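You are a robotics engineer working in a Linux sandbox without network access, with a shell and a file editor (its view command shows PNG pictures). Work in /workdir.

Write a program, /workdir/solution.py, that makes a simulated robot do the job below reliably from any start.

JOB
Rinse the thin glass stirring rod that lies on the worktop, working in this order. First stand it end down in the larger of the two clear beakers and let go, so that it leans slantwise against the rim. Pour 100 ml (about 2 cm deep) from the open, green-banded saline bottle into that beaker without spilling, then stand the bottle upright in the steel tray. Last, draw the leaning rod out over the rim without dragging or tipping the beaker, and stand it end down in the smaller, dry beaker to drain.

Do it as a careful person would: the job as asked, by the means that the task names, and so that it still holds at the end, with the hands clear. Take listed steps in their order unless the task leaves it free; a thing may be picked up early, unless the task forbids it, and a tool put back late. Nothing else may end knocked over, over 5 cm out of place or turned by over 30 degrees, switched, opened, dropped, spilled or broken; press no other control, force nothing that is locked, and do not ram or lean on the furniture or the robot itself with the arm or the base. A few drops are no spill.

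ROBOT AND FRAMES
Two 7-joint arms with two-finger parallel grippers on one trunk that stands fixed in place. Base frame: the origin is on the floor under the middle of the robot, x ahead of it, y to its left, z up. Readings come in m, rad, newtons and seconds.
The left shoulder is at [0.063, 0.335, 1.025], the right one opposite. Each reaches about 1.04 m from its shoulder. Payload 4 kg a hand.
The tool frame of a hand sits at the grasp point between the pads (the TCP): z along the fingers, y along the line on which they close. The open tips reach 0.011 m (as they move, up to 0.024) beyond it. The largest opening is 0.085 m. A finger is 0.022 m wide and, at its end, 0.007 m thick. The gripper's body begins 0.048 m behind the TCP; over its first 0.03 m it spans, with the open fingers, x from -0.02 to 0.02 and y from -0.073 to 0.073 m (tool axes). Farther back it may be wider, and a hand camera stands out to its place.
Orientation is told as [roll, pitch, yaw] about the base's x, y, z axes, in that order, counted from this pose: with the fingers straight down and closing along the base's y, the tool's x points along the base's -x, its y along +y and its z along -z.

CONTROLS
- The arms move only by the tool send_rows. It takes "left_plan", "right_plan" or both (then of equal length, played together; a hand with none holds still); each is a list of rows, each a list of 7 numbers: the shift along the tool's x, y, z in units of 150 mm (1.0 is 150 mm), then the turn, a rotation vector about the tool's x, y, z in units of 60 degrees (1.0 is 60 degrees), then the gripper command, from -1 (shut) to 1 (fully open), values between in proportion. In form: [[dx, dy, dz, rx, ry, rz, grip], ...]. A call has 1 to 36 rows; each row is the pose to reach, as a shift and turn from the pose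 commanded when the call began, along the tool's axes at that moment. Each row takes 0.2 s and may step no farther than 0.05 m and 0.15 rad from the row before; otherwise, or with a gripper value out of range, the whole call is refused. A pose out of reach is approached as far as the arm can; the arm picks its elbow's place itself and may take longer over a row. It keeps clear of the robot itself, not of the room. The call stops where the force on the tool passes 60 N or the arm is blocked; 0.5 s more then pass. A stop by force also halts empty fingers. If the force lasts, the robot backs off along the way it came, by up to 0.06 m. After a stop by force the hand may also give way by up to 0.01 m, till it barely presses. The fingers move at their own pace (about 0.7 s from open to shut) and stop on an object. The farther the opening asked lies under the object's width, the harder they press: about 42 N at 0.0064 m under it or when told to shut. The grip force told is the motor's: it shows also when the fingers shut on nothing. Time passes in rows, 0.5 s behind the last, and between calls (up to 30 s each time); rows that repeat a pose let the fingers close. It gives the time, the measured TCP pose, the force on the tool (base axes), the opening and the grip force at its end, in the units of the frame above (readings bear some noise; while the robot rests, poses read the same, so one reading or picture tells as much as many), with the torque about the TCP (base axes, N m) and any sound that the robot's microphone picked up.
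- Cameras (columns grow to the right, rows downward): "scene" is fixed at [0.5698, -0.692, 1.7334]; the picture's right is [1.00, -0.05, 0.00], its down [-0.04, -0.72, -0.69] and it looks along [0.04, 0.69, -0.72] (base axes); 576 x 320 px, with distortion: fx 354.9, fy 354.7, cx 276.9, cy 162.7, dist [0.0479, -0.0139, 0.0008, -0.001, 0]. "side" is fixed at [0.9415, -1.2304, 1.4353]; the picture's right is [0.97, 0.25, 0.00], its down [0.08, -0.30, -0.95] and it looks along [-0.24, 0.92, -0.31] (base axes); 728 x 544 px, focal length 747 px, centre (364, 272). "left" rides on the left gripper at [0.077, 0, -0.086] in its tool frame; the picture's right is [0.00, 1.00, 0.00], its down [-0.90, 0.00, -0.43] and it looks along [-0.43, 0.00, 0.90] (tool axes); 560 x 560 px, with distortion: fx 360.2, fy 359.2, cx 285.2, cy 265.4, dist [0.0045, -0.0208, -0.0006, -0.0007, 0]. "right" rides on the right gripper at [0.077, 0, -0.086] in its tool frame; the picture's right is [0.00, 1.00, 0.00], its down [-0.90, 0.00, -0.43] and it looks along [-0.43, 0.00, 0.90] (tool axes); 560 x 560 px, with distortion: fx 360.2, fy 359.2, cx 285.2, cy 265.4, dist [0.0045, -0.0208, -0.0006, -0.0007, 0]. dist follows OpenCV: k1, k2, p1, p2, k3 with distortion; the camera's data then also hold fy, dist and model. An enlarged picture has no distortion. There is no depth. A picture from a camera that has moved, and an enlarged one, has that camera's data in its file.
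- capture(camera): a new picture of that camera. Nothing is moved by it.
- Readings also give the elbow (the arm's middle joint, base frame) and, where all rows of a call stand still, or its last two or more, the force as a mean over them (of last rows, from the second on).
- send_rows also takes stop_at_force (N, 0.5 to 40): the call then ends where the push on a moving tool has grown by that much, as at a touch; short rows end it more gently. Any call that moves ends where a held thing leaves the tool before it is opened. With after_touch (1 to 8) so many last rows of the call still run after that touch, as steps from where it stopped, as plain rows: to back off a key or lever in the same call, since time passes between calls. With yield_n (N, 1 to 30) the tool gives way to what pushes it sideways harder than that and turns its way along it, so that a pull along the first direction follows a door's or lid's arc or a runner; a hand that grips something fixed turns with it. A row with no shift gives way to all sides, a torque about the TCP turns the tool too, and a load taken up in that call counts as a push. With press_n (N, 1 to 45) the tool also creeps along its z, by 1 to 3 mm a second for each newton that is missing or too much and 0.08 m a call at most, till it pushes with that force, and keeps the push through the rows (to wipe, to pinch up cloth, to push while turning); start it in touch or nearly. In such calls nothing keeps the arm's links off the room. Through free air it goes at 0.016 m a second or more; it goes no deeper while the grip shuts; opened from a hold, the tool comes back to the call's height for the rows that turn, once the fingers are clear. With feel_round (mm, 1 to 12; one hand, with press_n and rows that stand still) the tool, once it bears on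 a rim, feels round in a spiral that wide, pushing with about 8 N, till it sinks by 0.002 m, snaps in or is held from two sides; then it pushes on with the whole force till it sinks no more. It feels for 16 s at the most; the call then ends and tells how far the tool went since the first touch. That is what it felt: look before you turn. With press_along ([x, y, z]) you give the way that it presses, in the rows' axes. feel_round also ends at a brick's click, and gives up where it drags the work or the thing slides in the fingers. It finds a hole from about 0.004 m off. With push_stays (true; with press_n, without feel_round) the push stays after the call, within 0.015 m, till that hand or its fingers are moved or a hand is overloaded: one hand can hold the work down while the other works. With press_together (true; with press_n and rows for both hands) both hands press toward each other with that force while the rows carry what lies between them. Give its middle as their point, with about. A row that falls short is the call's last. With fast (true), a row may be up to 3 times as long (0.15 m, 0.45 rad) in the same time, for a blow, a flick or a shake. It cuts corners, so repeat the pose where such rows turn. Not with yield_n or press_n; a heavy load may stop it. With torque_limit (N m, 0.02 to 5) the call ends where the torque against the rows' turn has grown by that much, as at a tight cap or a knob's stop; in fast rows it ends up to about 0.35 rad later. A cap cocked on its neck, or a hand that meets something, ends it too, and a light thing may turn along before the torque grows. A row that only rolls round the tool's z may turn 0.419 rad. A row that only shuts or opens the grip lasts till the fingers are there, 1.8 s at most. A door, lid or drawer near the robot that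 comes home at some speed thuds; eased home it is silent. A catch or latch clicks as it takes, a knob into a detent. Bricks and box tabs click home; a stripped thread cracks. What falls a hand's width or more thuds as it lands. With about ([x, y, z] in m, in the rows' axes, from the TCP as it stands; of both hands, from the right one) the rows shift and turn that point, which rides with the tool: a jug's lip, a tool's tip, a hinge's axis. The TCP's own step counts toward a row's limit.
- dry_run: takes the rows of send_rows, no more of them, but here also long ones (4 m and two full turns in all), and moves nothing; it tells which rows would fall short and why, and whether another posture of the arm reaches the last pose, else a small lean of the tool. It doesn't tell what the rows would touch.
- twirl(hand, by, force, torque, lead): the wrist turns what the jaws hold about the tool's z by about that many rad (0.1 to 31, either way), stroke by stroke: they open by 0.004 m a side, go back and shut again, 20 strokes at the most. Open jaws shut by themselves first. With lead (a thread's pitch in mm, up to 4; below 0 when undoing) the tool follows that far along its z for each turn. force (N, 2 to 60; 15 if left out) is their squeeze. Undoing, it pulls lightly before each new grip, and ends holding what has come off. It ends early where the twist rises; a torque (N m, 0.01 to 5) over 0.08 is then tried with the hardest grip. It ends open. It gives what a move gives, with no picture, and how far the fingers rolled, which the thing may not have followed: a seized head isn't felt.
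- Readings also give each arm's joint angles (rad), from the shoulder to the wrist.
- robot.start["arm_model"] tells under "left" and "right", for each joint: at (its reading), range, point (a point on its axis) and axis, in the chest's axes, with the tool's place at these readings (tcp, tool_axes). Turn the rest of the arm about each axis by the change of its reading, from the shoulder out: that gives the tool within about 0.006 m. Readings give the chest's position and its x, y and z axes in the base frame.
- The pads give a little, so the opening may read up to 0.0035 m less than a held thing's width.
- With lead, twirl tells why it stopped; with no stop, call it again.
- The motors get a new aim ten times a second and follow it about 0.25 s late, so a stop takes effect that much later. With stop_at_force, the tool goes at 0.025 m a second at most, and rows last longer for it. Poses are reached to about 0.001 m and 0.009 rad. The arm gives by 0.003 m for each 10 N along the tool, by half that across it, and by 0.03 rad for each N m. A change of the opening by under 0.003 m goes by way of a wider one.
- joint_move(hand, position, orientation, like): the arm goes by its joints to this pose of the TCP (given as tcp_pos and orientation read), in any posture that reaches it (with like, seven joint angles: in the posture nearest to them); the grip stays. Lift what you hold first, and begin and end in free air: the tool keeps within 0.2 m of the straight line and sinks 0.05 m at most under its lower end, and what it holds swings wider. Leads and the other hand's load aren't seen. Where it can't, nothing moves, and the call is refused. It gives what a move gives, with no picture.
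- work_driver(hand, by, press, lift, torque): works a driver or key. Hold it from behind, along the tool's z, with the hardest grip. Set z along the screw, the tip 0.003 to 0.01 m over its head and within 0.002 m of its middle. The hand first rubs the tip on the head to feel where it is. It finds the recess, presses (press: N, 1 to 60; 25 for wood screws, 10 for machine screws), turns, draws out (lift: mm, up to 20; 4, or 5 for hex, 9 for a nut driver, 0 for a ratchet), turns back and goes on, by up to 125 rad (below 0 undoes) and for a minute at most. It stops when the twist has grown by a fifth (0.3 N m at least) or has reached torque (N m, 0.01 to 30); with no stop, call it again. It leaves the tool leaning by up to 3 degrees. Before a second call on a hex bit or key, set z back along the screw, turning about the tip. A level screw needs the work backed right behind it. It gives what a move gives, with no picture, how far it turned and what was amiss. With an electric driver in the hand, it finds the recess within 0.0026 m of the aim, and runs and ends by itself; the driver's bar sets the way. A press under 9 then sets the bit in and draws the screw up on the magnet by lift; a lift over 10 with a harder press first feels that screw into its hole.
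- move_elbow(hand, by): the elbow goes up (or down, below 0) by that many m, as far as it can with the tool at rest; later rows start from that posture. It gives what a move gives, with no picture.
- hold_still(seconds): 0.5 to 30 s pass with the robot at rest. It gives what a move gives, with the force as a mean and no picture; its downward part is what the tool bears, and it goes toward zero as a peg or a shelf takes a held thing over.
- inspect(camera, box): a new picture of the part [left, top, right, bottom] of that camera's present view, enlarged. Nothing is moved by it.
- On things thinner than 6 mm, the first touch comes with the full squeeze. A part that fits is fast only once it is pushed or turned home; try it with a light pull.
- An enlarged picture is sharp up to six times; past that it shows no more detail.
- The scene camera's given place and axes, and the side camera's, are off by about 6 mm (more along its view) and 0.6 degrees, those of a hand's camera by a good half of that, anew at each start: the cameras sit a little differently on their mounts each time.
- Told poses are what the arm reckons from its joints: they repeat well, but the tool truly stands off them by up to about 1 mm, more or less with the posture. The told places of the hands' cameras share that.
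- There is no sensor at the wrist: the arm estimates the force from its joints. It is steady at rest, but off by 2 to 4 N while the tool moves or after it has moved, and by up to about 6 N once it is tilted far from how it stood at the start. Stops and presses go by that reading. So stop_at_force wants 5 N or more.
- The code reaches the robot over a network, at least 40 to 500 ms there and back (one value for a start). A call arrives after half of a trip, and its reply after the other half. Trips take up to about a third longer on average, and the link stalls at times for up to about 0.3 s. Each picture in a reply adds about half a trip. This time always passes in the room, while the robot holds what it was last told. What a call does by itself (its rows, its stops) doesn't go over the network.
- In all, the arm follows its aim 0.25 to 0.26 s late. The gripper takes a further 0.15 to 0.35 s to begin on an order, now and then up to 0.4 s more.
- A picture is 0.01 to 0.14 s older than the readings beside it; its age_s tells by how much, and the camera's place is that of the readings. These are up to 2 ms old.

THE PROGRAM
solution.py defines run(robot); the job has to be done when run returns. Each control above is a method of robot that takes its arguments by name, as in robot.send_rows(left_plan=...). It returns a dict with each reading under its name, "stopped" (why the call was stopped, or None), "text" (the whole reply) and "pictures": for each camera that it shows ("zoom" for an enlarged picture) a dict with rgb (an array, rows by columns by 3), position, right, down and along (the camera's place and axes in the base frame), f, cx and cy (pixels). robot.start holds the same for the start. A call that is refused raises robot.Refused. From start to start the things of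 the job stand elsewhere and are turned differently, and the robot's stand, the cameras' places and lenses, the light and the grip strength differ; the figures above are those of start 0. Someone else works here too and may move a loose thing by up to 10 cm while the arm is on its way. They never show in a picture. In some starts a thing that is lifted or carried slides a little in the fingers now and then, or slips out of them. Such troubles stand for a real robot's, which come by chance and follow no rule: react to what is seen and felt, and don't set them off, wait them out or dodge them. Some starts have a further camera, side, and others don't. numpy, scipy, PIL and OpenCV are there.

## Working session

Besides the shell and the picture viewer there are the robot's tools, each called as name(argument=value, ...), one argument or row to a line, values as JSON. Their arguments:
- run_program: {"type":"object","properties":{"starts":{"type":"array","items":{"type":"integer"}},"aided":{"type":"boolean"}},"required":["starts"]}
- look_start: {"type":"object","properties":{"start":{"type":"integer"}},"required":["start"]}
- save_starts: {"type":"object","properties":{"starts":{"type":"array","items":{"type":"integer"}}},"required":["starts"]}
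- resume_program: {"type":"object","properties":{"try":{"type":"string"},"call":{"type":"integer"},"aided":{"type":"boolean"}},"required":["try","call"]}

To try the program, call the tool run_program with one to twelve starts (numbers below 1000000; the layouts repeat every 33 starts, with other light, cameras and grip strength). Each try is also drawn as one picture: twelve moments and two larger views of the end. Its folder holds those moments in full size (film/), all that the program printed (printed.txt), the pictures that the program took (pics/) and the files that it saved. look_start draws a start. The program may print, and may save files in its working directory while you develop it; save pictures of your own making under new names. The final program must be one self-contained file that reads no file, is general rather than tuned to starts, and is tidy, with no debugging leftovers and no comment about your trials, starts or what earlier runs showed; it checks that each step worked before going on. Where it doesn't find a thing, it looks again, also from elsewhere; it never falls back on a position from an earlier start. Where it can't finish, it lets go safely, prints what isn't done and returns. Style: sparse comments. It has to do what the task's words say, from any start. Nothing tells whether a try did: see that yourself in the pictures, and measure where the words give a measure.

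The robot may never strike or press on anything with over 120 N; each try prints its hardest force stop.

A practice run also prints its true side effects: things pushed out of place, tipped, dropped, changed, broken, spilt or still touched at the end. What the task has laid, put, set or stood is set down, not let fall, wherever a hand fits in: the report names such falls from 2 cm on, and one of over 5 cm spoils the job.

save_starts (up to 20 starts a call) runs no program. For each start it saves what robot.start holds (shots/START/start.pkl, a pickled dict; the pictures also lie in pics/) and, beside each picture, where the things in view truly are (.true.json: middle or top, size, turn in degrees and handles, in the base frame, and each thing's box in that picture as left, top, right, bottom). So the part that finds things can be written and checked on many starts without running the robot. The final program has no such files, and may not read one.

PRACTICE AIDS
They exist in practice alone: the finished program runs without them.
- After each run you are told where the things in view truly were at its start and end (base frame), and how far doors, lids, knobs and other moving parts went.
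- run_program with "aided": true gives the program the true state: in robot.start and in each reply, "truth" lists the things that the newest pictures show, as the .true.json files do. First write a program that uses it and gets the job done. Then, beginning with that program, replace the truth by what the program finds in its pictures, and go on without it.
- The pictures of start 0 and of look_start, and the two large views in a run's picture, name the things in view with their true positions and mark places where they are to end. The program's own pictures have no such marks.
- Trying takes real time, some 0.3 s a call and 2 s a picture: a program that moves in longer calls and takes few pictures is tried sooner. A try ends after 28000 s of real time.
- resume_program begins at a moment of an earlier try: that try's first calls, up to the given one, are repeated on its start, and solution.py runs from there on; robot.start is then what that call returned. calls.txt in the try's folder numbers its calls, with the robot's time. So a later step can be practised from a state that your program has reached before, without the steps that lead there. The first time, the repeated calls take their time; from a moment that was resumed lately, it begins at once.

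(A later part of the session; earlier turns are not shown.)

run_program(
  starts=[66,70,71,72,73,74,75,76,77,78],
  aided=true,
)

```text
start 66: the program ran to its end; ended at 230 s after 119 calls; force stops 0; side effects: none; picture: runs/010_start66/film.png
truly, at the start (base frame, m): glass stirring rod middle [0.7, -0.18, 0.873], turned 180.0 degrees; waste beaker middle [0.769, 0.0, 0.927], turned -178.0 degrees; saline bottle middle [0.888, -0.064, 0.941], turned -154.0 degrees; spare steel tray top [0.9, -0.222, 0.873], turned -90.0 degrees; lab beaker middle [0.962, 0.148, 0.917], turned 2.0 degrees
truly, at the end (base frame, m): glass stirring rod middle [0.788, 0.002, 0.958], turned 9.0 degrees; waste beaker middle [0.769, 0.0, 0.927], turned -178.0 degrees; saline bottle middle [0.887, -0.062, 0.941], turned -153.0 degrees; spare steel tray top [0.9, -0.222, 0.873], turned -90.0 degrees; lab beaker middle [0.962, 0.148, 0.917], turned 2.0 degrees; spare steel tray middle [0.9, -0.222, 0.879], turned -90.0 degrees; funnel middle [1.05, -0.05, 0.932], turned 180.0 degrees; bottle cap middle [0.97, 0.08, 0.878], turned -180.0 degrees; rubber stamp middle [1.07, -0.22, 0.909], turned -180.0 degrees; water dispenser pump middle [0.837, 0.26, 1.075], slid to -0.0 (shut 0.0, open 0.024); measuring cylinder middle [1.07, 0.15, 0.995], turned -180.0 degrees; ink pad middle [1.01, -0.382, 0.878], turned -90.0 degrees; water dispenser bottle middle [0.85, 0.26, 0.958], turned 180.0 degrees; batch card middle [0.67, -0.38, 0.87], turned -92.0 degrees
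truly, parts that move: water dispenser pump slides from 0 (shut) to 24 (open) mm: -0 at the start, -0 to -0 on the way, -0 at the end; right checking bench door turns from 0 (shut) to 108 (open) degrees: 0 at the start, 0 to 0 on the way, 0 at the end
In the beaker: 47 ml
In the beaker: 99 ml
Could not stand the bottle in the tray: there is no clear way for the bottle
Could not stand the bottle in the tray: there is no clear way for the bottle
Could not stand the bottle in the tray: there is no clear way for the bottle
Could not stand the bottle in the tray: there is no clear way for the bottle
Could not stand the bottle in the tray: there is no clear way for the bottle
Not done: stand the bottle in the tray; stand the rod in the small beaker

start 70: the program ran to its end; ended at 294 s after 138 calls; force stops 0; side effects: none; picture: runs/010_start70/film.png
truly, at the start (base frame, m): glass stirring rod middle [0.65, -0.18, 0.873], turned 180.0 degrees; waste beaker middle [0.814, -0.013, 0.927], turned -159.0 degrees; saline bottle middle [0.727, 0.111, 0.941], turned -77.0 degrees; spare steel tray top [0.791, -0.36, 0.873], turned -96.0 degrees; lab beaker middle [0.852, 0.159, 0.917], turned 177.0 degrees
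truly, at the end (base frame, m): glass stirring rod middle [0.847, 0.134, 0.959], turned 0.0 degrees; waste beaker middle [0.814, -0.013, 0.927], turned -159.0 degrees; saline bottle middle [0.792, -0.361, 0.945], turned -77.0 degrees; spare steel tray top [0.791, -0.36, 0.873], turned -96.0 degrees; lab beaker middle [0.852, 0.159, 0.917], turned 177.0 degrees; water dispenser pump middle [0.787, 0.26, 1.075], slid to -0.0 (shut 0.0, open 0.024); water dispenser bottle middle [0.8, 0.26, 0.958], turned 180.0 degrees; measuring cylinder middle [1.02, 0.15, 0.995], turned 180.0 degrees; bottle cap middle [0.92, 0.08, 0.878], turned 180.0 degrees; funnel middle [1.0, -0.05, 0.932], turned 180.0 degrees
truly, parts that move: water dispenser pump slides from 0 (shut) to 24 (open) mm: -0 at the start, -0 to -0 on the way, -0 at the end; right checking bench door turns from 0 (shut) to 108 (open) degrees: 0 at the start, 0 to 0 on the way, 0 at the end; dial turns from 0 (shut) to 355 (open) degrees: 0 at the start, 0 to 0 on the way, 0 at the end
In the beaker: 45 ml
In the beaker: 96 ml
Done

start 71: the program ran to its end; ended at 289 s after 138 calls; force stops 0; side effects: none; picture: runs/010_start71/film.png
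truly, at the start (base frame, m): glass stirring rod middle [0.65, -0.18, 0.873], turned 180.0 degrees; waste beaker middle [0.603, 0.018, 0.927], turned -1.0 degrees; saline bottle middle [0.617, 0.313, 0.941], turned 36.0 degrees; spare steel tray top [0.753, -0.296, 0.873], turned -86.0 degrees; lab beaker middle [0.836, 0.106, 0.917], turned -16.0 degrees
truly, at the end (base frame, m): glass stirring rod middle [0.818, 0.121, 0.959], turned 89.0 degrees; waste beaker middle [0.603, 0.018, 0.927], turned -1.0 degrees; saline bottle middle [0.755, -0.296, 0.945], turned -23.0 degrees; spare steel tray top [0.753, -0.296, 0.873], turned -86.0 degrees; lab beaker middle [0.836, 0.106, 0.917], turned -16.0 degrees; water dispenser pump middle [0.787, 0.26, 1.075], slid to -0.0 (shut 0.0, open 0.024); water dispenser bottle middle [0.8, 0.26, 0.958], turned 180.0 degrees; bottle cap middle [0.92, 0.08, 0.878], turned 180.0 degrees; measuring cylinder middle [1.02, 0.15, 0.995], turned 180.0 degrees; funnel middle [1.0, -0.05, 0.932], turned 180.0 degrees
truly, parts that move: water dispenser pump slides from 0 (shut) to 24 (open) mm: -0 at the start, -0 to -0 on the way, -0 at the end; right checking bench door turns from 0 (shut) to 108 (open) degrees: 0 at the start, 0 to 0 on the way, 0 at the end; dial turns from 0 (shut) to 355 (open) degrees: 0 at the start, 0 to 0 on the way, 0 at the end
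In the beaker: 32 ml
In the beaker: 113 ml
Done

start 72: the program ran to its end; ended at 362 s after 190 calls; force stops 0; side effects: none; picture: runs/010_start72/film.png
truly, at the start (base frame, m): glass stirring rod middle [0.65, -0.13, 0.873], turned 180.0 degrees; waste beaker middle [0.696, 0.07, 0.927], turned 86.0 degrees; saline bottle middle [0.556, 0.148, 0.941], turned -16.0 degrees; spare steel tray top [0.735, -0.221, 0.873], turned -90.0 degrees; lab beaker middle [0.839, 0.167, 0.917], turned -19.0 degrees
truly, at the end (base frame, m): glass stirring rod middle [0.852, 0.145, 0.96], turned 16.0 degrees; waste beaker middle [0.696, 0.07, 0.927], turned 86.0 degrees; saline bottle middle [0.739, -0.22, 0.945], turned 44.0 degrees; spare steel tray top [0.735, -0.221, 0.873], turned -90.0 degrees; lab beaker middle [0.839, 0.167, 0.917], turned -19.0 degrees; water dispenser pump middle [0.787, 0.31, 1.075], slid to -0.0 (shut 0.0, open 0.024); water dispenser bottle middle [0.8, 0.31, 0.958], turned 180.0 degrees; bottle cap middle [0.92, 0.13, 0.878], turned 180.0 degrees; measuring cylinder middle [1.02, 0.2, 0.995], turned 180.0 degrees; funnel middle [1.0, 0.0, 0.932], turned 180.0 degrees
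truly, parts that move: water dispenser pump slides from 0 (shut) to 24 (open) mm: -0 at the start, -0 to -0 on the way, -0 at the end; right checking bench door turns from 0 (shut) to 108 (open) degrees: 0 at the start, 0 to 0 on the way, 0 at the end; dial turns from 0 (shut) to 355 (open) degrees: 0 at the start, 0 to 0 on the way, 0 at the end
Could not lean the rod in the large beaker: the rod does not stay in place
In the beaker: 38 ml
In the beaker: 103 ml
Done

start 73: the program ran to its end; ended at 353 s after 144 calls; force stops 0; side effects: none; picture: runs/010_start73/film.png
truly, at the start (base frame, m): glass stirring rod middle [0.65, -0.18, 0.873], turned 180.0 degrees; waste beaker middle [0.714, -0.064, 0.927], turned -176.0 degrees; saline bottle middle [0.602, 0.094, 0.941], turned 11.0 degrees; spare steel tray top [0.85, -0.222, 0.873], turned -90.0 degrees; lab beaker middle [0.818, 0.088, 0.917], turned 153.0 degrees
truly, at the end (base frame, m): glass stirring rod middle [0.819, 0.064, 0.959], turned -30.0 degrees; waste beaker middle [0.714, -0.064, 0.927], turned -176.0 degrees; saline bottle middle [0.851, -0.221, 0.945], turned 14.0 degrees; spare steel tray top [0.85, -0.222, 0.873], turned -90.0 degrees; lab beaker middle [0.818, 0.088, 0.917], turned 153.0 degrees; water dispenser pump middle [0.787, 0.26, 1.075], slid to -0.0 (shut 0.0, open 0.024); water dispenser bottle middle [0.8, 0.26, 0.958], turned 180.0 degrees; bottle cap middle [0.92, 0.08, 0.878], turned 180.0 degrees; measuring cylinder middle [1.02, 0.15, 0.995], turned 180.0 degrees; funnel middle [1.0, -0.05, 0.932], turned 180.0 degrees; spare steel tray middle [0.85, -0.222, 0.879], turned -90.0 degrees
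truly, parts that move: water dispenser pump slides from 0 (shut) to 24 (open) mm: -0 at the start, -0 to -0 on the way, -0 at the end; right checking bench door turns from 0 (shut) to 108 (open) degrees: 0 at the start, 0 to 0 on the way, 0 at the end
In the beaker: 31 ml
In the beaker: 107 ml
Done

start 74: the program ran to its end; ended at 375 s after 153 calls; force stops 0; side effects: none; picture: runs/010_start74/film.png
truly, at the start (base frame, m): glass stirring rod middle [0.65, -0.13, 0.873], turned 180.0 degrees; waste beaker middle [0.651, 0.059, 0.927], turned -3.0 degrees; saline bottle middle [0.623, 0.16, 0.941], turned -130.0 degrees; spare steel tray top [0.85, -0.172, 0.873], turned -90.0 degrees; lab beaker middle [0.819, 0.083, 0.917], turned 102.0 degrees
truly, at the end (base frame, m): glass stirring rod middle [0.819, 0.059, 0.959], turned -29.0 degrees; waste beaker middle [0.651, 0.059, 0.927], turned -3.0 degrees; saline bottle middle [0.854, -0.189, 0.945], turned -95.0 degrees; spare steel tray top [0.85, -0.172, 0.873], turned -90.0 degrees; lab beaker middle [0.819, 0.083, 0.917], turned 102.0 degrees; water dispenser pump middle [0.787, 0.31, 1.075], slid to -0.0 (shut 0.0, open 0.024); water dispenser bottle middle [0.8, 0.31, 0.958], turned 180.0 degrees; bottle cap middle [0.92, 0.13, 0.878], turned 180.0 degrees; measuring cylinder middle [1.02, 0.2, 0.995], turned 180.0 degrees; funnel middle [1.0, 0.0, 0.932], turned 180.0 degrees; spare steel tray middle [0.85, -0.172, 0.879], turned -90.0 degrees
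truly, parts that move: water dispenser pump slides from 0 (shut) to 24 (open) mm: -0 at the start, -0 to -0 on the way, -0 at the end; right checking bench door turns from 0 (shut) to 108 (open) degrees: 0 at the start, 0 to 0 on the way, 0 at the end
In the beaker: 40 ml
In the beaker: 92 ml
In the beaker: 110 ml
Done

start 75: the program ran to its end; ended at 279 s after 138 calls; force stops 0; side effects: none; picture: runs/010_start75/film.png
truly, at the start (base frame, m): glass stirring rod middle [0.7, -0.23, 0.873], turned 180.0 degrees; waste beaker middle [0.614, 0.031, 0.927], turned 21.0 degrees; saline bottle middle [0.76, 0.059, 0.941], turned -49.0 degrees; spare steel tray top [0.855, -0.307, 0.873], turned 89.0 degrees; lab beaker middle [0.872, 0.083, 0.917], turned 13.0 degrees
truly, at the end (base frame, m): glass stirring rod middle [0.851, 0.092, 0.959], turned 25.0 degrees; waste beaker middle [0.614, 0.031, 0.927], turned 21.0 degrees; saline bottle middle [0.854, -0.306, 0.945], turned -80.0 degrees; spare steel tray top [0.855, -0.307, 0.873], turned 89.0 degrees; lab beaker middle [0.872, 0.083, 0.917], turned 13.0 degrees; water dispenser pump middle [0.837, 0.21, 1.075], slid to -0.0 (shut 0.0, open 0.024); water dispenser bottle middle [0.85, 0.21, 0.958], turned 180.0 degrees; bottle cap middle [0.97, 0.03, 0.878], turned 180.0 degrees; measuring cylinder middle [1.07, 0.1, 0.995], turned 180.0 degrees; funnel middle [1.05, -0.1, 0.932], turned 180.0 degrees
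truly, parts that move: water dispenser pump slides from 0 (shut) to 24 (open) mm: -0 at the start, -0 to -0 on the way, -0 at the end; right checking bench door turns from 0 (shut) to 108 (open) degrees: 0 at the start, 0 to 0 on the way, 0 at the end; dial turns from 0 (shut) to 355 (open) degrees: 0 at the start, 0 to 0 on the way, 0 at the end
In the beaker: 39 ml
In the beaker: 104 ml
Done

start 76: the program ran to its end; ended at 341 s after 138 calls; force stops 0; side effects: none; picture: runs/010_start76/film.png
truly, at the start (base frame, m): glass stirring rod middle [0.65, -0.23, 0.873], turned 180.0 degrees; waste beaker middle [0.613, -0.053, 0.927], turned 24.0 degrees; saline bottle middle [0.642, 0.216, 0.941], turned 18.0 degrees; spare steel tray top [0.78, -0.148, 0.873], turned -90.0 degrees; lab beaker middle [0.702, 0.062, 0.917], turned -75.0 degrees
truly, at the end (base frame, m): glass stirring rod middle [0.709, 0.036, 0.959], turned -40.0 degrees; waste beaker middle [0.613, -0.053, 0.927], turned 24.0 degrees; saline bottle middle [0.779, -0.146, 0.945], turned 27.0 degrees; spare steel tray top [0.78, -0.148, 0.873], turned -90.0 degrees; lab beaker middle [0.702, 0.062, 0.917], turned -75.0 degrees; water dispenser pump middle [0.787, 0.21, 1.075], slid to -0.0 (shut 0.0, open 0.024); water dispenser bottle middle [0.8, 0.21, 0.958], turned 180.0 degrees; spare steel tray middle [0.78, -0.148, 0.879], turned -90.0 degrees; bottle cap middle [0.92, 0.03, 0.878], turned 180.0 degrees; measuring cylinder middle [1.02, 0.1, 0.995], turned 180.0 degrees
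truly, parts that move: water dispenser pump slides from 0 (shut) to 24 (open) mm: -0 at the start, -0 to -0 on the way, -0 at the end; right checking bench door turns from 0 (shut) to 108 (open) degrees: 0 at the start, 0 to 0 on the way, 0 at the end
In the beaker: 35 ml
In the beaker: 107 ml
Done

start 77: the program ran to its end; ended at 307 s after 147 calls; force stops 0; side effects: none; picture: runs/010_start77/film.png
truly, at the start (base frame, m): glass stirring rod middle [0.7, -0.18, 0.873], turned 180.0 degrees; waste beaker middle [0.686, 0.008, 0.927], turned 127.0 degrees; saline bottle middle [0.717, 0.327, 0.941], turned 41.0 degrees; spare steel tray top [0.878, -0.195, 0.873], turned 179.0 degrees; lab beaker middle [0.87, 0.107, 0.917], turned -82.0 degrees
truly, at the end (base frame, m): glass stirring rod middle [0.883, 0.085, 0.96], turned -11.0 degrees; waste beaker middle [0.686, 0.008, 0.927], turned 127.0 degrees; saline bottle middle [0.872, -0.194, 0.945], turned 40.0 degrees; spare steel tray top [0.878, -0.195, 0.873], turned 179.0 degrees; lab beaker middle [0.87, 0.107, 0.917], turned -82.0 degrees; water dispenser pump middle [0.837, 0.26, 1.075], slid to -0.0 (shut 0.0, open 0.024); water dispenser bottle middle [0.85, 0.26, 0.958], turned 180.0 degrees; bottle cap middle [0.97, 0.08, 0.878], turned 180.0 degrees; measuring cylinder middle [1.07, 0.15, 0.995], turned 180.0 degrees; funnel middle [1.05, -0.05, 0.932], turned 180.0 degrees; spare steel tray middle [0.878, -0.195, 0.879], turned 179.0 degrees
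truly, parts that move: water dispenser pump slides from 0 (shut) to 24 (open) mm: -0 at the start, -0 to -0 on the way, -0 at the end; right checking bench door turns from 0 (shut) to 108 (open) degrees: 0 at the start, 0 to 0 on the way, 0 at the end
In the beaker: 54 ml
In the beaker: 89 ml
In the beaker: 100 ml
Done

start 78: the program ran to its end; ended at 291 s after 138 calls; force stops 0; side effects: none; picture: runs/010_start78/film.png
truly, at the start (base frame, m): glass stirring rod middle [0.65, -0.18, 0.873], turned 180.0 degrees; waste beaker middle [0.686, 0.113, 0.927], turned -56.0 degrees; saline bottle middle [0.572, 0.078, 0.941], turned -66.0 degrees; spare steel tray top [0.804, -0.156, 0.873], turned -176.0 degrees; lab beaker middle [0.841, 0.134, 0.917], turned 167.0 degrees
truly, at the end (base frame, m): glass stirring rod middle [0.85, 0.112, 0.96], turned 39.0 degrees; waste beaker middle [0.686, 0.113, 0.927], turned -56.0 degrees; saline bottle middle [0.799, -0.159, 0.945], turned -96.0 degrees; spare steel tray top [0.804, -0.156, 0.873], turned -176.0 degrees; lab beaker middle [0.841, 0.134, 0.917], turned 167.0 degrees; water dispenser pump middle [0.787, 0.26, 1.075], slid to -0.0 (shut 0.0, open 0.024); water dispenser bottle middle [0.8, 0.26, 0.958], turned 180.0 degrees; bottle cap middle [0.92, 0.08, 0.878], turned -180.0 degrees; measuring cylinder middle [1.02, 0.15, 0.995], turned -180.0 degrees; funnel middle [1.0, -0.05, 0.932], turned 180.0 degrees; spare steel tray middle [0.804, -0.156, 0.879], turned -176.0 degrees; rubber stamp middle [1.02, -0.22, 0.909], turned -180.0 degrees
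truly, parts that move: water dispenser pump slides from 0 (shut) to 24 (open) mm: -0 at the start, -0 to -0 on the way, -0 at the end; right checking bench door turns from 0 (shut) to 108 (open) degrees: 0 at the start, 0 to 0 on the way, 0 at the end
In the beaker: 44 ml
In the beaker: 101 ml
Done
```

```bash
cd /workdir && wc -l src/* && cat src/a_base.py src/b_arm.py
```

```text
  182 src/a_base.py
  153 src/b_arm.py
   43 src/c_view.py
  116 src/c_wfind.py
  141 src/c_xfit.py
  292 src/d_plan.py
  174 src/e_bench.py
  303 src/f_job.py
   63 src/x_aided.py
   66 src/x_dbg.py
   29 src/x_survey.py
 1562 total
"""Rinse a glass rod: lean it in the large beaker, pour saline, park the bottle, drain the rod."""
from collections import namedtuple
from contextlib import closing, suppress
from functools import cache
from itertools import product

import cv2
import numpy as np
from scipy import ndimage
from scipy.optimize import least_squares
from scipy.spatial.transform import Rotation

Beaker = namedtuple("Beaker", "radius height")
BEAKERS = {"large": Beaker(0.0405, 0.1140), "small": Beaker(0.0345, 0.0940)}
BEAKER_WALL, BEAKER_FLOOR, BORE_RADIUS = 0.0025, 0.003, 0.0385
ROD_LENGTH, ROD_RADIUS = 0.200, 0.003
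BOTTLE_HEIGHT, BOTTLE_RADIUS, NECK_RADIUS = 0.143, 0.030, 0.016
BOTTLE_PROFILE = [0, 0.098, 0.127, BOTTLE_HEIGHT], [BOTTLE_RADIUS] * 2 + [NECK_RADIUS] * 2
COLLAR_HEIGHT, COLLAR_RADIUS = 0.127, 0.0174
TRAY_HALF, TRAY_HEIGHT, TRAY_FLOOR = np.array([0.106, 0.066]), 0.018, 0.003
BOTTLE_ML, DOSE_ML = 250.0, 100.0
TITLES = {"large": "large beaker", "small": "small beaker", "bottle": "bottle", "tray": "tray", "rod": "rod"}

FULL_OPENING, TIP_REACH = 0.085, 0.024
ROD_GRIP_INSET, BOTTLE_GRIP_HEIGHT = 0.028, 0.072
TRAVEL_HEIGHT = 0.31
X, Y, UP = np.eye(3)


class Trouble(Exception):
    """A step did not work out."""


# ---------------------------------------------------------------- geometry

def norm(v):
    return np.linalg.norm(v, axis=-1)


def unit(v):
    return v / norm(v)[..., None]


def heading(degrees):
    a = np.radians(degrees)
    return np.stack([np.cos(a), np.sin(a), np.zeros_like(a)], -1)


def turn(vector):
    vector = np.asarray(vector, float)
    return Rotation.from_rotvec(vector.reshape(-1, 3)).as_matrix().reshape(vector.shape + (3,))


def turn_vector(matrix):
    return Rotation.from_matrix(matrix.reshape(-1, 3, 3)).as_rotvec().reshape(matrix.shape[:-1])


def angle_between(a, b):
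    return np.degrees(np.arccos(np.clip(unit(a) @ unit(b), -1, 1)))


def frame(axes, origin):
    pose = np.eye(4)
    pose[:3, :3], pose[:3, 3] = axes, origin
    return pose


def axes_from(z, x_hint):
    y = unit(np.cross(z, x_hint))
    return np.column_stack([np.cross(y, z), y, z])


def aim(azimuth, dip, roll=0):
    """Tool axes with the fingers toward the azimuth, dipped, and the camera on top."""
    dip, ahead = np.radians(dip), heading(azimuth)
    axes = axes_from(np.cos(dip) * ahead - np.sin(dip) * UP, np.sin(dip) * ahead + np.cos(dip) * UP)
    return axes @ turn(np.radians(roll) * UP)


def shifted(pose, by):
    return frame(pose[:3, :3], pose[:3, 3] + by)


def backed(pose, distance):
    return shifted(pose, -distance * pose[:3, 2])


def raised_to(pose, z):
    return shifted(pose, max(z - pose[2, 3], 0) * UP)


def apply(pose, points):
    return points @ np.swapaxes(pose[..., :3, :3], -1, -2) + pose[..., None, :3, 3]


def difference(a, b):
    """Shift and turn from pose a to pose b, along the axes of a."""
    relative = np.linalg.inv(a) @ b
    return relative[..., :3, 3], turn_vector(relative[..., :3, :3])


def densify(paths, step, angle):
    """Subdivide key poses [..., keys, 4, 4] into short straight steps."""
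    paths = np.asarray(paths)
    out = [paths[..., 0, :, :]]
    for k in range(paths.shape[-3] - 1):
        a = paths[..., k, :, :]
        shift, spin = difference(a, paths[..., k + 1, :, :])
        count = int(max(norm(shift).max() / step, norm(spin).max() / angle)) + 1
        for t in np.arange(1, count + 1) / count:
            part = np.zeros_like(a)
            part[..., :3, :3], part[..., :3, 3], part[..., 3, 3] = turn(spin * t), shift * t, 1
            out.append(a @ part)
    return np.stack(out, -3)


# ---------------------------------------------------------------- shapes

def hand_balls(opening):
    """The gripper and wrist as balls (x, y, z, radius) in the tool frame."""
    half, tip = opening / 2, TIP_REACH - 0.013 * (opening / FULL_OPENING) ** 2
    balls = [(0, 0, -0.075, 0.027), (-0.033, 0, -0.09, 0.026), (-0.033, 0, -0.11, 0.026),
             (0.083, 0, -0.097, 0.025), (0, 0, -0.31, 0.06)]
    balls += [(0, 0, -z, 0.047) for z in (0.125, 0.16, 0.2, 0.24, 0.275)]
    for s in (-1, 1):
        balls += [(x, s * (half + r - 0.001), tip - z, r)
                  for x in (-0.006, 0.006) for z, r in ((0.005, 0.005), (0.018, 0.007))]
        balls += [(0, s * (half + 0.011), tip - 0.05, 0.021),
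                  (0, s * (0.028 + 0.55 * half), -0.06, 0.024),
                  (0, s * 0.045, -0.085, 0.025), (0.06, s * 0.025, -0.14, 0.028)]
    return np.array(balls)


def rod_balls(rod):
    """A rod's pose has its origin at the foot and z toward the top."""
    along = np.linspace(0, ROD_LENGTH, 11)
    return np.c_[apply(rod, np.outer(along, UP)), np.full(len(along), ROD_RADIUS)]


def bottle_balls(bottle):
    """A bottle's pose has its origin under the base and z toward the mouth."""
    balls = np.array([(0, 0, z, 0.032) for z in (0.03, 0.05, 0.07, 0.09)] + [(0, 0, 0.13, 0.021)]
                     + [(*(0.022 * heading(a))[:2], 0.008, 0.012) for a in range(0, 360, 45)])
    return np.c_[apply(bottle, balls[:, :3]), balls[:, 3]]


def box_distance(*excess):
    excess = np.stack(np.broadcast_arrays(*excess), -1)
    return norm(np.maximum(excess, 0)) + np.minimum(excess.max(-1), 0)


def cylinder(foot, radius, height):
    """Obstacles are functions that give the signed distance of points."""
    return lambda p: box_distance(norm(p[..., :2] - foot[:2]) - radius,
                                  np.abs(p[..., 2] - foot[2] - height / 2) - height / 2)


def slab(pose, half, height):
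    def distance(p):
        local = (p - pose[:3, 3]) @ pose[:3, :3]
        return box_distance(np.abs(local[..., 0]) - half[0], np.abs(local[..., 1]) - half[1],
                            local[..., 2] - height)
    return distance


def capsule(a, b, radius):
    def distance(p):
        t = np.clip((p - a) @ (b - a) / ((b - a) @ (b - a)), 0, 1)
        return norm(p - a - t[..., None] * (b - a)) - radius
    return distance


def clearance(poses, balls, obstacles):
    """Smallest gap along each path [..., steps, 4, 4] of balls that ride on the tool."""
    centres = apply(poses.astype(np.float32), balls[:, :3].astype(np.float32))
    return np.min([(o(centres) - balls[:, 3]).min((-1, -2)) for o in obstacles], 0)


def gap_cost(gap, least=0.004, ample=0.035):
    return np.where(gap < least, np.inf, 4 * np.clip((ample - gap) / (ample - least), 0, 1) ** 2)


# ---------------------------------------------------------------- arms

class Arm:
    """Kinematics and motion of one arm; `readings` is shared by both arms."""

    def __init__(self, robot, name, readings):
        self.robot, self.name, self.readings = robot, name, readings
        self.side = 1 if name == "left" else -1
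        self.opening = FULL_OPENING
        model = readings["arm_model"][name]
        chest = frame(np.transpose(readings["chest axes"]), readings["chest position"])
        self.zero, self.limits = np.array(model["at"]), np.transpose(model["range"])
        self.points = apply(chest, np.array(model["point"]))
        self.axes = unit(np.array(model["axis"]) @ chest[:3, :3].T)
        self.tool = chest @ frame(np.transpose(model["tool_axes"]), model["tcp"])
        self.shoulder = self.points[1]
        self.span = norm(self.points[3] - self.points[1]) + norm(self.points[5] - self.points[3])
        self.hand_length = norm(self.tool[:3, 3] - self.points[5])

    @property
    def pose(self):
        axes = Rotation.from_euler("xyz", self.readings[self.name + "_orientation"]).as_matrix()
        return frame(axes * [-1, 1, -1], self.readings[self.name + "_tcp_pos"])

    @property
    def joints(self):
        return np.array(self.readings[self.name + "_joint angles"])

    @property
    def width(self):
        return self.readings[self.name + "_grip_width"]

    def forward(self, q):
        """Tool poses, joint places and joint axes for a batch of postures."""
        moved = np.tile(np.eye(4), (len(q), 1, 1))
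        turns = turn((q - self.zero)[..., None] * self.axes)
        points, axes = np.empty((2, len(q), 7, 3))
        for i in range(7):
            points[:, i] = moved[:, :3, :3] @ self.points[i] + moved[:, :3, 3]
            axes[:, i] = moved[:, :3, :3] @ self.axes[i]
            moved[:, :3, :3] = moved[:, :3, :3] @ turns[:, i]
            moved[:, :3, 3] = points[:, i] - moved[:, :3, :3] @ self.points[i]
        return moved @ self.tool, points, axes

    def solve(self, q, goals, rounds, free=np.ones(7)):
        for _ in range(rounds):
            tool, points, axes = self.forward(q)
            error = np.c_[goals[:, :3, 3] - tool[:, :3, 3],
                          turn_vector(goals[:, :3, :3] @ tool[:, :3, :3].transpose(0, 2, 1))]
            columns = np.concatenate([np.cross(axes, tool[:, None, :3, 3] - points), axes], -1)
            columns = columns * free[:, None]
            normal = columns.transpose(0, 2, 1) @ columns + 1e-4 * np.eye(6)
            step = (columns @ np.linalg.solve(normal, error[..., None]))[..., 0]
            q = q + step / np.maximum(1, np.abs(step).max(1, keepdims=True) / 0.5)
        return q

    def postures(self, goals):
        """Elbow-up postures [goals, 6, 7]: three swivels, each with the wrist either way round."""
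        count = len(goals)
        goals = np.repeat(goals, 3, 0)
        wrist = self.wrist(goals)
        q = np.tile([[0, 0.6, swivel, 1.4, 0, 0, 0] for swivel in (0, -0.5, 0.5)], (count, 1))
        for _ in range(15):
            _, points, axes = self.forward(q)
            columns = np.cross(axes, points[:, 5:6] - points)[:, [0, 1, 3]]
            normal = columns.transpose(0, 2, 1) @ columns + 1e-3 * np.eye(3)
            step = columns @ np.linalg.solve(normal, (wrist - points[:, 5])[..., None])
            q[:, [0, 1, 3]] += np.clip(step[..., 0], -0.3, 0.3)
        tool, _, axes = self.forward(q)
        local = np.stack([np.cross(axes[:, 5], axes[:, 4]), axes[:, 5], axes[:, 4]], 1)
        rest = local @ goals[:, :3, :3] @ (local @ tool[:, :3, :3]).transpose(0, 2, 1)
        q[:, 4] = np.arctan2(rest[:, 1, 2], rest[:, 0, 2])
        q[:, 5] = np.arccos(np.clip(rest[:, 2, 2], -1, 1))
        q[:, 6] = np.arctan2(rest[:, 2, 1], -rest[:, 2, 0])
        flipped = q * [1, 1, 1, 1, 1, -1, 1] - np.sign(q) * [0, 0, 0, 0, np.pi, 0, np.pi]
        return np.stack([q, flipped], 1).reshape(count, 6, 7)

    def wrist(self, poses):
        return poses[..., :3, 3] - self.hand_length * poses[..., :3, 2]

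    def reach_cost(self, paths):
        reach = norm(self.wrist(paths) - self.shoulder)
        return gap_cost(np.minimum(self.span - reach, reach - 0.25).min(-1), 0.008, 0.05)

    def rehearse(self, q, paths, obstacles):
        """Follow the paths from the postures; gives a cost for each, and the end postures."""
        poses = densify(paths, 0.03, 0.1)
        margin, gap = np.full((2, len(q)), np.inf)
        miss, jump = np.zeros((2, len(q)))
        for k in range(poses.shape[1]):
            before, q = q, self.solve(q, poses[:, k], 2)
            tool, points, _ = self.forward(q)
            forearm = np.linspace(points[:, 3], points[:, 5], 6)
            gap = np.min([gap] + [o(forearm).min(0) - 0.055 for o in obstacles], 0)
            margin = np.minimum(margin, np.minimum(q - self.limits[0], self.limits[1] - q).min(1))
            miss = np.maximum(miss, np.abs(tool - poses[:, k]).max((1, 2)))
            jump = np.maximum(jump, np.abs(q - before).max(1))
        cost = gap_cost(margin, 0.03, 0.6) + gap_cost(gap, 0.01, 0.06) + 3 * np.maximum(jump - 0.25, 0)
        return np.where(miss < 0.005, cost, np.inf), q

    def as_obstacles(self):
        tool, points, _ = (a[0] for a in self.forward(self.joints[None]))
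        return [capsule(points[1], points[3], 0.07), capsule(points[3], points[5], 0.07),
                capsule(points[5], backed(tool, 0.05)[:3, 3], 0.1)]

    def call(self, control, **arguments):
        try:
            reply = getattr(self.robot, control)(**arguments)
        except self.robot.Refused as refusal:
            raise Trouble(f"{control} was refused: {refusal}") from refusal
        self.readings.update(reply)
        return reply

    def send(self, shifts, spins, **options):
        grip = np.full(len(shifts), 2 * self.opening / FULL_OPENING - 1)
        rows = np.c_[shifts / 0.15, spins / np.radians(60), grip].tolist()
        return self.call("send_rows", **{self.name + "_plan": rows}, **options)["stopped"]

    def move(self, *keys, step=0.03, angle=0.1):
        poses = densify([self.pose, *keys], step, angle)[1:]
        for part in np.array_split(poses, -(-len(poses) // 36)):
            stopped = self.send(*difference(self.pose, part))
            if stopped:
                raise Trouble(f"the {self.name} arm stopped: {stopped}")
            shift, spin = difference(self.pose, part[-1])
            if norm(shift) > 0.01 or norm(spin) > 0.04:
                raise Trouble(f"the {self.name} arm fell short of its aim")

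    def lower_to_touch(self, depth, force=6.0):
        poses = densify([self.pose, shifted(self.pose, -depth * UP)], max(0.0015, depth / 35), 1)
        return bool(self.send(*difference(self.pose, poses[1:]), stop_at_force=force))

    def grip(self, opening):
        self.opening = opening
        self.send(*np.zeros((2, 3, 3)))

    def wait(self, seconds):
        self.call("hold_still", seconds=seconds)

    def swing(self, pose, posture=None):
        """Go by the joints; only for poses high above the worktop."""
        if posture is None:
            options = self.postures(pose[None])[0, :2]
            outside = ((options < self.limits[0] + 0.1) | (options > self.limits[1] - 0.1)).any(1)
            posture = options[np.argmin(norm(options - self.joints) + 100 * outside)]
        if np.abs(posture - self.joints).max() > 0.02:
            orientation = Rotation.from_matrix(pose[:3, :3] * [-1, 1, -1]).as_euler("xyz")
            stopped = self.call("joint_move", hand=self.name, position=pose[:3, 3].tolist(),
                                orientation=orientation.tolist(), like=posture.tolist())["stopped"]
            if stopped:
                raise Trouble(f"the {self.name} arm stopped: {stopped}")
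```

```bash
cd /workdir && cat src/c_view.py src/c_wfind.py src/c_xfit.py
```

```text
# ---------------------------------------------------------------- pictures

class View:
    """One picture; `tweaks` holds the mounting error of each camera as far as it is known."""

    def __init__(self, camera, picture, tweaks):
        self.camera, self.tweaks = camera, tweaks
        self.told = frame(np.transpose([picture[k] for k in ("right", "down", "along")]), picture["position"])
        self.focal = np.array([picture["f"], picture.get("fy", picture["f"])])
        self.centre = np.array([picture["cx"], picture["cy"]])
        self.distortion = picture.get("dist", np.zeros(5))
        self.size = np.array(picture["rgb"].shape[1::-1])
        rgb = picture["rgb"].astype(np.float32) + 1
        grey = rgb.mean(-1)
        gain = np.median((grey[..., None] / rgb)[(grey > 50) & (grey < 235) | (grey == grey.max())], 0)
        red, green, blue = np.minimum(rgb * gain, 256 * gain.min()).transpose(2, 0, 1)
        self.channels = {"dark": -np.log(grey + 20), "green": green - (red + blue) / 2, "blue": blue - red}

    @property
    def pose(self):
        tweak = self.tweaks[self.camera]
        return self.told @ frame(turn(tweak[3:]), tweak[:3])

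    def project(self, points, pose=None):
        pose = self.pose if pose is None else pose
        local = (points - pose[:3, 3]) @ pose[:3, :3]
        depth = np.maximum(local[..., 2], norm(local[..., :2]) / 1.5)
        x, y = local[..., 0] / depth, local[..., 1] / depth
        k1, k2, p1, p2, k3 = self.distortion
        r = x * x + y * y
        stretch = 1 + r * (k1 + r * (k2 + r * k3)) + 2 * (p1 * y + p2 * x)
        return np.stack([x * stretch + p2 * r, y * stretch + p1 * r], -1) * self.focal + self.centre

    def pixel_size(self, points):
        return np.maximum((points - self.told[:3, 3]) @ self.told[:3, 2], 0.02) / self.focal[0]

    def sample(self, channel, points, blur):
        """The channel at the points, smoothed over `blur` metres; NaN outside the picture."""
        sigma = np.clip(blur / np.median(self.pixel_size(points.reshape(-1, 3)[::7])), 0.3, 6)
        image = cv2.GaussianBlur(self.channels[channel], (0, 0), sigma)
        places = np.moveaxis(self.project(points)[..., ::-1] - 0.5, -1, 0)
        return ndimage.map_coordinates(image, places, order=1, cval=np.nan)


# ---------------------------------------------------------------- level outlines

Outline = namedtuple("Outline", "points normals yaws height channel contrast inside outside")
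Sighting = namedtuple("Sighting", "view score place yaw")


def ring(radius):
    angles = np.arange(0, 360, 7.5)
    return radius * heading(angles), angles, [0]


def rectangle(half):
    normals, along = np.repeat([0, 90, 180, 270], 9), np.tile(np.linspace(-0.85, 0.85, 9), 4)
    return (heading(normals) + along[:, None] * heading(normals + 90)) * [*half, 0], normals, range(0, 180, 3)


def stroke(length):
    return np.outer(np.linspace(-0.49, 0.49, 33) * length, X), np.full(33, 90), range(0, 180, 2)


OUTLINES = {
    **{name: Outline(*ring(b.radius), b.height, "dark", 0.06, 0.004, 0.004) for name, b in BEAKERS.items()},
    "bottle": Outline(*ring(COLLAR_RADIUS), COLLAR_HEIGHT, "green", 8.0, 0.006, 0.006),
    "tray": Outline(*rectangle(TRAY_HALF - 0.0085), TRAY_HEIGHT, "dark", 0.12, 0.024, 0.0055),
    "rod": Outline(*stroke(ROD_LENGTH), ROD_RADIUS, "green", 2.5, 0.009, 0.009)}


def ridge(middle, one_side, other_side):
    """How far the middle stands above both sides (or below both); a plain edge gives zero."""
    return middle - np.clip(middle, np.minimum(one_side, other_side), np.maximum(one_side, other_side))


def level_grid(centre, counts, cell):
    x, y = np.meshgrid(*(np.arange(-n, n + 1) * cell for n in counts), indexing="ij")
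    return centre + np.stack([x, y, 0 * x], -1)


def outline_scores(view, outline, foot, reach, cell, yaws):
    """Places round the foot, the outline's best fit (up to 1) at each, and the yaw that gave it."""
    nx, ny = np.ceil(np.ones(2) * reach / cell).astype(int)
    pad = int((norm(outline.points).max() + outline.outside) / cell) + 2
    flat = view.sample(outline.channel, level_grid(foot + outline.height * UP, (nx + pad, ny + pad), cell),
                       outline.outside / 4)

    @cache
    def response(normal):
        dx, dy, _ = heading(normal) / cell
        inner, outer = (cv2.warpAffine(flat, np.array([[1, 0, -s * dy], [0, 1, -s * dx]]), flat.shape[::-1])
                        for s in (-outline.inside, outline.outside))
        return np.nan_to_num(np.tanh(ridge(flat, inner, outer) / outline.contrast)) / len(outline.points)

    best, best_yaw = np.full((2, 2 * nx + 1, 2 * ny + 1), -1, np.float32)
    for yaw in yaws:
        cells = np.rint(outline.points @ turn(np.radians(yaw) * UP).T / cell).astype(int) + pad
        score = np.zeros_like(best)
        for (i, j, _), normal in zip(cells, np.rint((outline.normals + yaw) / 15) % 24 * 15):
            score += response(normal)[i:i + 2 * nx + 1, j:j + 2 * ny + 1]
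        best_yaw[score > best] = yaw
        np.maximum(best, score, out=best)
    return level_grid(foot, (nx, ny), cell), best, best_yaw


def peak(scores):
    return np.unravel_index(np.argmax(scores), scores.shape)


def sight(views, outline, foot, reach, slack):
    """Search all views together, then place the outline finely in each view by itself."""
    cell, window = 0.002, 2 * round(slack / 0.002) + 1
    results = [outline_scores(view, outline, foot, reach, cell, outline.yaws) for view in views]
    agreed = sum(ndimage.maximum_filter(scores, window).clip(0) ** 2 for _, scores, _ in results)
    spot = results[0][0][peak(ndimage.uniform_filter(agreed, window))]
    near = norm(results[0][0] - spot) < 1.5 * slack
    yaw = max((scores[near].max(), yaws[near][scores[near].argmax()]) for _, scores, yaws in results)[1]
    fine_yaws = yaw + np.arange(-3, 3.1, 0.5) if len(outline.yaws) > 1 else [0]
    sightings = []
    for view in views:
        places, scores, yaws = outline_scores(view, outline, spot, 1.5 * slack + cell, 0.0007, fine_yaws)
        top = peak(scores)
        weights = (scores - 0.9 * scores[top]).clip(1e-9) * (norm(places - places[top]) < outline.outside)
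        place = np.tensordot(weights, places, 2) / weights.sum(dtype=float)
        sightings.append(Sighting(view, float(scores[top]), place, float(yaws[top])))
    return sightings


def worktop_height(views, middle, reach):
    """The height at which the views agree best."""
    def agreement(z):
        flats = [view.sample("dark", level_grid([*middle, z], (reach / 0.005).astype(int), 0.005), 0.003)
                 for view in views]
        details = np.nan_to_num([np.tanh(10 * (flat - cv2.GaussianBlur(flat, (0, 0), 3))) for flat in flats])
        return (details.sum(0) ** 2).sum() / (details ** 2).sum()
    return max(np.arange(0.7, 1.0, 0.006), key=agreement)


def calibrate(sightings, tweaks):
    """Fit the cameras' mounting errors so that the sightings agree; gives the things' feet."""
    names = list(sightings)
    marks = [(k, OUTLINES[name].height, s.view, s.view.project(s.place + OUTLINES[name].height * UP))
             for k, name in enumerate(names) for s in sightings[name]]
    spread = np.outer([2 if camera == "scene" else 1 for camera in tweaks], [0.003] * 3 + [0.005] * 3)

    def unpack(x):
        tweaks.update(zip(tweaks, x[:spread.size].reshape(-1, 6) * spread))
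        return np.c_[x[spread.size:-1].reshape(-1, 2), np.full(len(names), x[-1])]

    def residuals(x):
        feet = unpack(x)
        misses = np.array([(view.project(feet[k] + height * UP) - pixel) * view.pixel_size(feet[k]) / 0.0006
                           for k, height, view, pixel in marks])
        return np.r_[x[:spread.size], (misses / np.sqrt(1 + norm(misses) ** 1.5 / 6)[:, None]).ravel()]

    feet = np.array([np.median([s.place for s in sightings[name]], 0) for name in names])
    start = np.r_[np.zeros(spread.size), feet[:, :2].ravel(), feet[0, 2]]
    return dict(zip(names, unpack(least_squares(residuals, start, x_scale="jac", max_nfev=40).x)))


# ---------------------------------------------------------------- things in space

ROD_SEEN = 0.26


def combinations(*ranges):
    return np.array(list(product(*ranges)), float)


def climb(score, start, steps, rounds=4):
    """Pattern search for the parameters that score best; `score` takes a batch of them."""
    moves = combinations(*[(0, -1, 1)] * len(start))
    for halvings in np.repeat(range(rounds), 3):
        trials = start + moves * steps / 2 ** halvings
        start = trials[np.argmax(score(trials))]
    return start


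def soften(strength, contrast):
    return np.nan_to_num(strength / (np.abs(strength) + contrast))


def stick_ridges(view, ends, fractions, channel):
    """Ridge strength along thin sticks [count, 2, 3], and how squarely each point is seen."""
    along = ends[:, 1:] - ends[:, :1]
    points = ends[:, :1] + fractions[:, None] * along
    across = np.cross(unit(along), unit(points - view.pose[:3, 3]))
    side = 0.009 * unit(across)
    return ridge(*view.sample(channel, np.array([points, points - side, points + side]), 0.002)), norm(across)


def rod_scores(views, ends):
    """Fit of rods to each view; the tint has to run along the rod and stop at its ends."""
    fractions = np.arange(-0.07, 1.08, 0.02)
    inward = np.minimum(fractions, 1 - fractions)
    weights = (inward > 0) + np.sign(inward) * (inward < 0.08)
    scores = []
    for view in views:
        strength, squareness = stick_ridges(view, ends, fractions, "green")
        scores.append(soften(strength * (strength < 25), 3) * squareness ** 0.5 @ weights / weights.sum())
    return np.array(scores)


def fit_rod(views, candidates, costs=0.0):
    """The best of the candidate rods [count, 2, 3], refined, and its score in each view."""
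    scores = np.concatenate([rod_scores(views, part).clip(0.1).sum(0)
                             for part in np.array_split(candidates, len(candidates) // 1000 + 1)])
    rod = rod_between(*candidates[np.argmax(scores - costs)])

    def ends(x):
        return apply(rod, x[:, [[0, 1, 4], [2, 3, 4]]] + np.outer([0, ROD_LENGTH], UP))

    best = ends(climb(lambda x: rod_scores(views, ends(x)).clip(0.1).sum(0) - 1000 * (x ** 2).sum(1),
                      np.zeros(5), 0.003)[None])
    return rod_between(*best[0]), rod_scores(views, best)[:, 0]


def lying_candidates(sighting):
    """Rods that look like the sighting: flat on the worktop, or propped up on something low."""
    slides, *rises = combinations(np.arange(-0.03, 0.031, 0.003), *[(0, 0.02, 0.035)] * 2).T
    rises = np.transpose(rises)[..., None]
    along = np.add.outer(slides, [-ROD_LENGTH / 2, ROD_LENGTH / 2])[..., None]
    ends = sighting.place + ROD_RADIUS * UP + along * heading(sighting.yaw)
    rays = sighting.view.pose[:3, 3] - ends
    return ends + rises * rays / rays[..., 2:], 0.1 * rises.any((1, 2))


def leaning_candidates(foot, beaker):
    azimuth, skew = combinations(range(0, 360, 3), range(-40, 41, 10)).T
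    inner = beaker.radius - BEAKER_WALL - ROD_RADIUS
    low = foot - inner * heading(azimuth + skew) + (BEAKER_FLOOR + ROD_RADIUS) * UP
    along = unit(foot + inner * heading(azimuth) + beaker.height * UP - low)
    return np.stack([low - ROD_RADIUS * along, low + (ROD_LENGTH - ROD_RADIUS) * along], 1)


def slipped(held, slips):
    """The held pose after slips (along its axis, across it, sideways, pivot between the pads)."""
    along, across = held[:3, 2], np.cross(Y, held[:3, 2])
    poses = np.tile(held, (len(slips), 1, 1))
    poses[:, :3, 3] += slips[:, :3] @ [along, across, Y]
    poses[:, :3] = turn(slips[:, 3:] * Y) @ poses[:, :3]
    return poses


def fit_held_rod(views, tool, held):
    """The rod's pose in the hand; a pivot between the pads shows only from the side."""
    slips = combinations(np.arange(-0.02, 0.021, 0.01), np.arange(-0.012, 0.013, 0.004), [0],
                         np.radians(np.arange(-84, 85, 1.5)))
    ends = rod_ends(tool @ slipped(held, slips))
    rod, scores = fit_rod(views, ends, np.abs(slips) @ [2, 4, 0, 0.15])
    from_aside = [abs(unit(view.pose[:3, 3] - tool[:3, 3]) @ tool[:3, 1]) > 0.3 for view in views]
    if (scores * from_aside).max() < ROD_SEEN:
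        return None
    return realignment(held, rod_ends(np.linalg.inv(tool) @ rod)) @ held


def fit_held_bottle(view, tool, held):
    """The bottle's pose in the hand, from its collar in the hand's own picture."""
    circles = np.multiply.outer(COLLAR_RADIUS + np.array([0, -0.005, 0.005]), ring(1)[0]) + COLLAR_HEIGHT * UP

    def score(slips):
        points = np.array([apply(tool @ slipped(held, slips), circle) for circle in circles])
        return soften(ridge(*view.sample("green", points, 0.001)), 25).mean(1) - 0.05 * np.abs(slips[:, 3])

    slips = combinations(np.arange(-0.04, 0.02, 0.003), np.arange(-0.02, 0.021, 0.002), (-0.001, 0.001),
                         np.radians(np.arange(-30, 31, 10)))
    best = climb(score, slips[np.argmax(score(slips))], np.array([0.002, 0.002, 0.001, 0.035]))[None]
    return slipped(held, best)[0] if score(best)[0] > 0.3 else None


def liquid_scores(view, foot, depths):
    """Fit of a tinted liquid surface at each depth in the large beaker."""
    outward = heading(np.arange(0, 360, 3))
    surface = foot + np.multiply.outer(BEAKER_FLOOR + depths, UP)[:, None]
    inside, outside = view.sample("blue", np.array([surface + (BORE_RADIUS + d) * outward
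                                                    for d in (-0.0025, 0.0025)]), 0.001)
    weights = np.abs(outward @ unit(view.pose[:3, 3] - foot))
    return soften(inside - outside, 4) @ weights / weights.sum()


def find_pumps(views, middle, reach):
    """Obstacles for tall pump bottles, which are told by their blue heads and white nozzles."""
    heights = np.arange(0.17, 0.27, 0.008)
    grid = level_grid(middle, (reach / 0.008).astype(int), 0.008)[:, :, None] + np.outer(heights, UP)
    blue = np.array([view.sample("blue", grid, 0.002) for view in views])
    solid = (blue > 35).sum(0) >= np.maximum(np.isfinite(blue).sum(0) - 1, 4)
    labels, count = ndimage.label(solid, np.ones((3, 3, 3)))
    obstacles = []
    for label in range(1, count + 1):
        head = grid[labels == label].mean(0)
        nozzles = head - 0.006 * UP + np.multiply.outer([0, 0.085], heading(np.arange(0, 360, 4))).swapaxes(0, 1)
        darkness = sum(soften(stick_ridges(view, nozzles, np.linspace(0.3, 0.85, 12), "dark")[0], 0.1).mean(1)
                       for view in views)
        foot, height = np.r_[head[:2], middle[2]], head[2] - middle[2]
        obstacles += [cylinder(foot, 0.05, height - 0.04), cylinder(foot, 0.022, height + 0.015),
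                      capsule(*nozzles[np.argmin(darkness)], 0.018)]
    return obstacles
```

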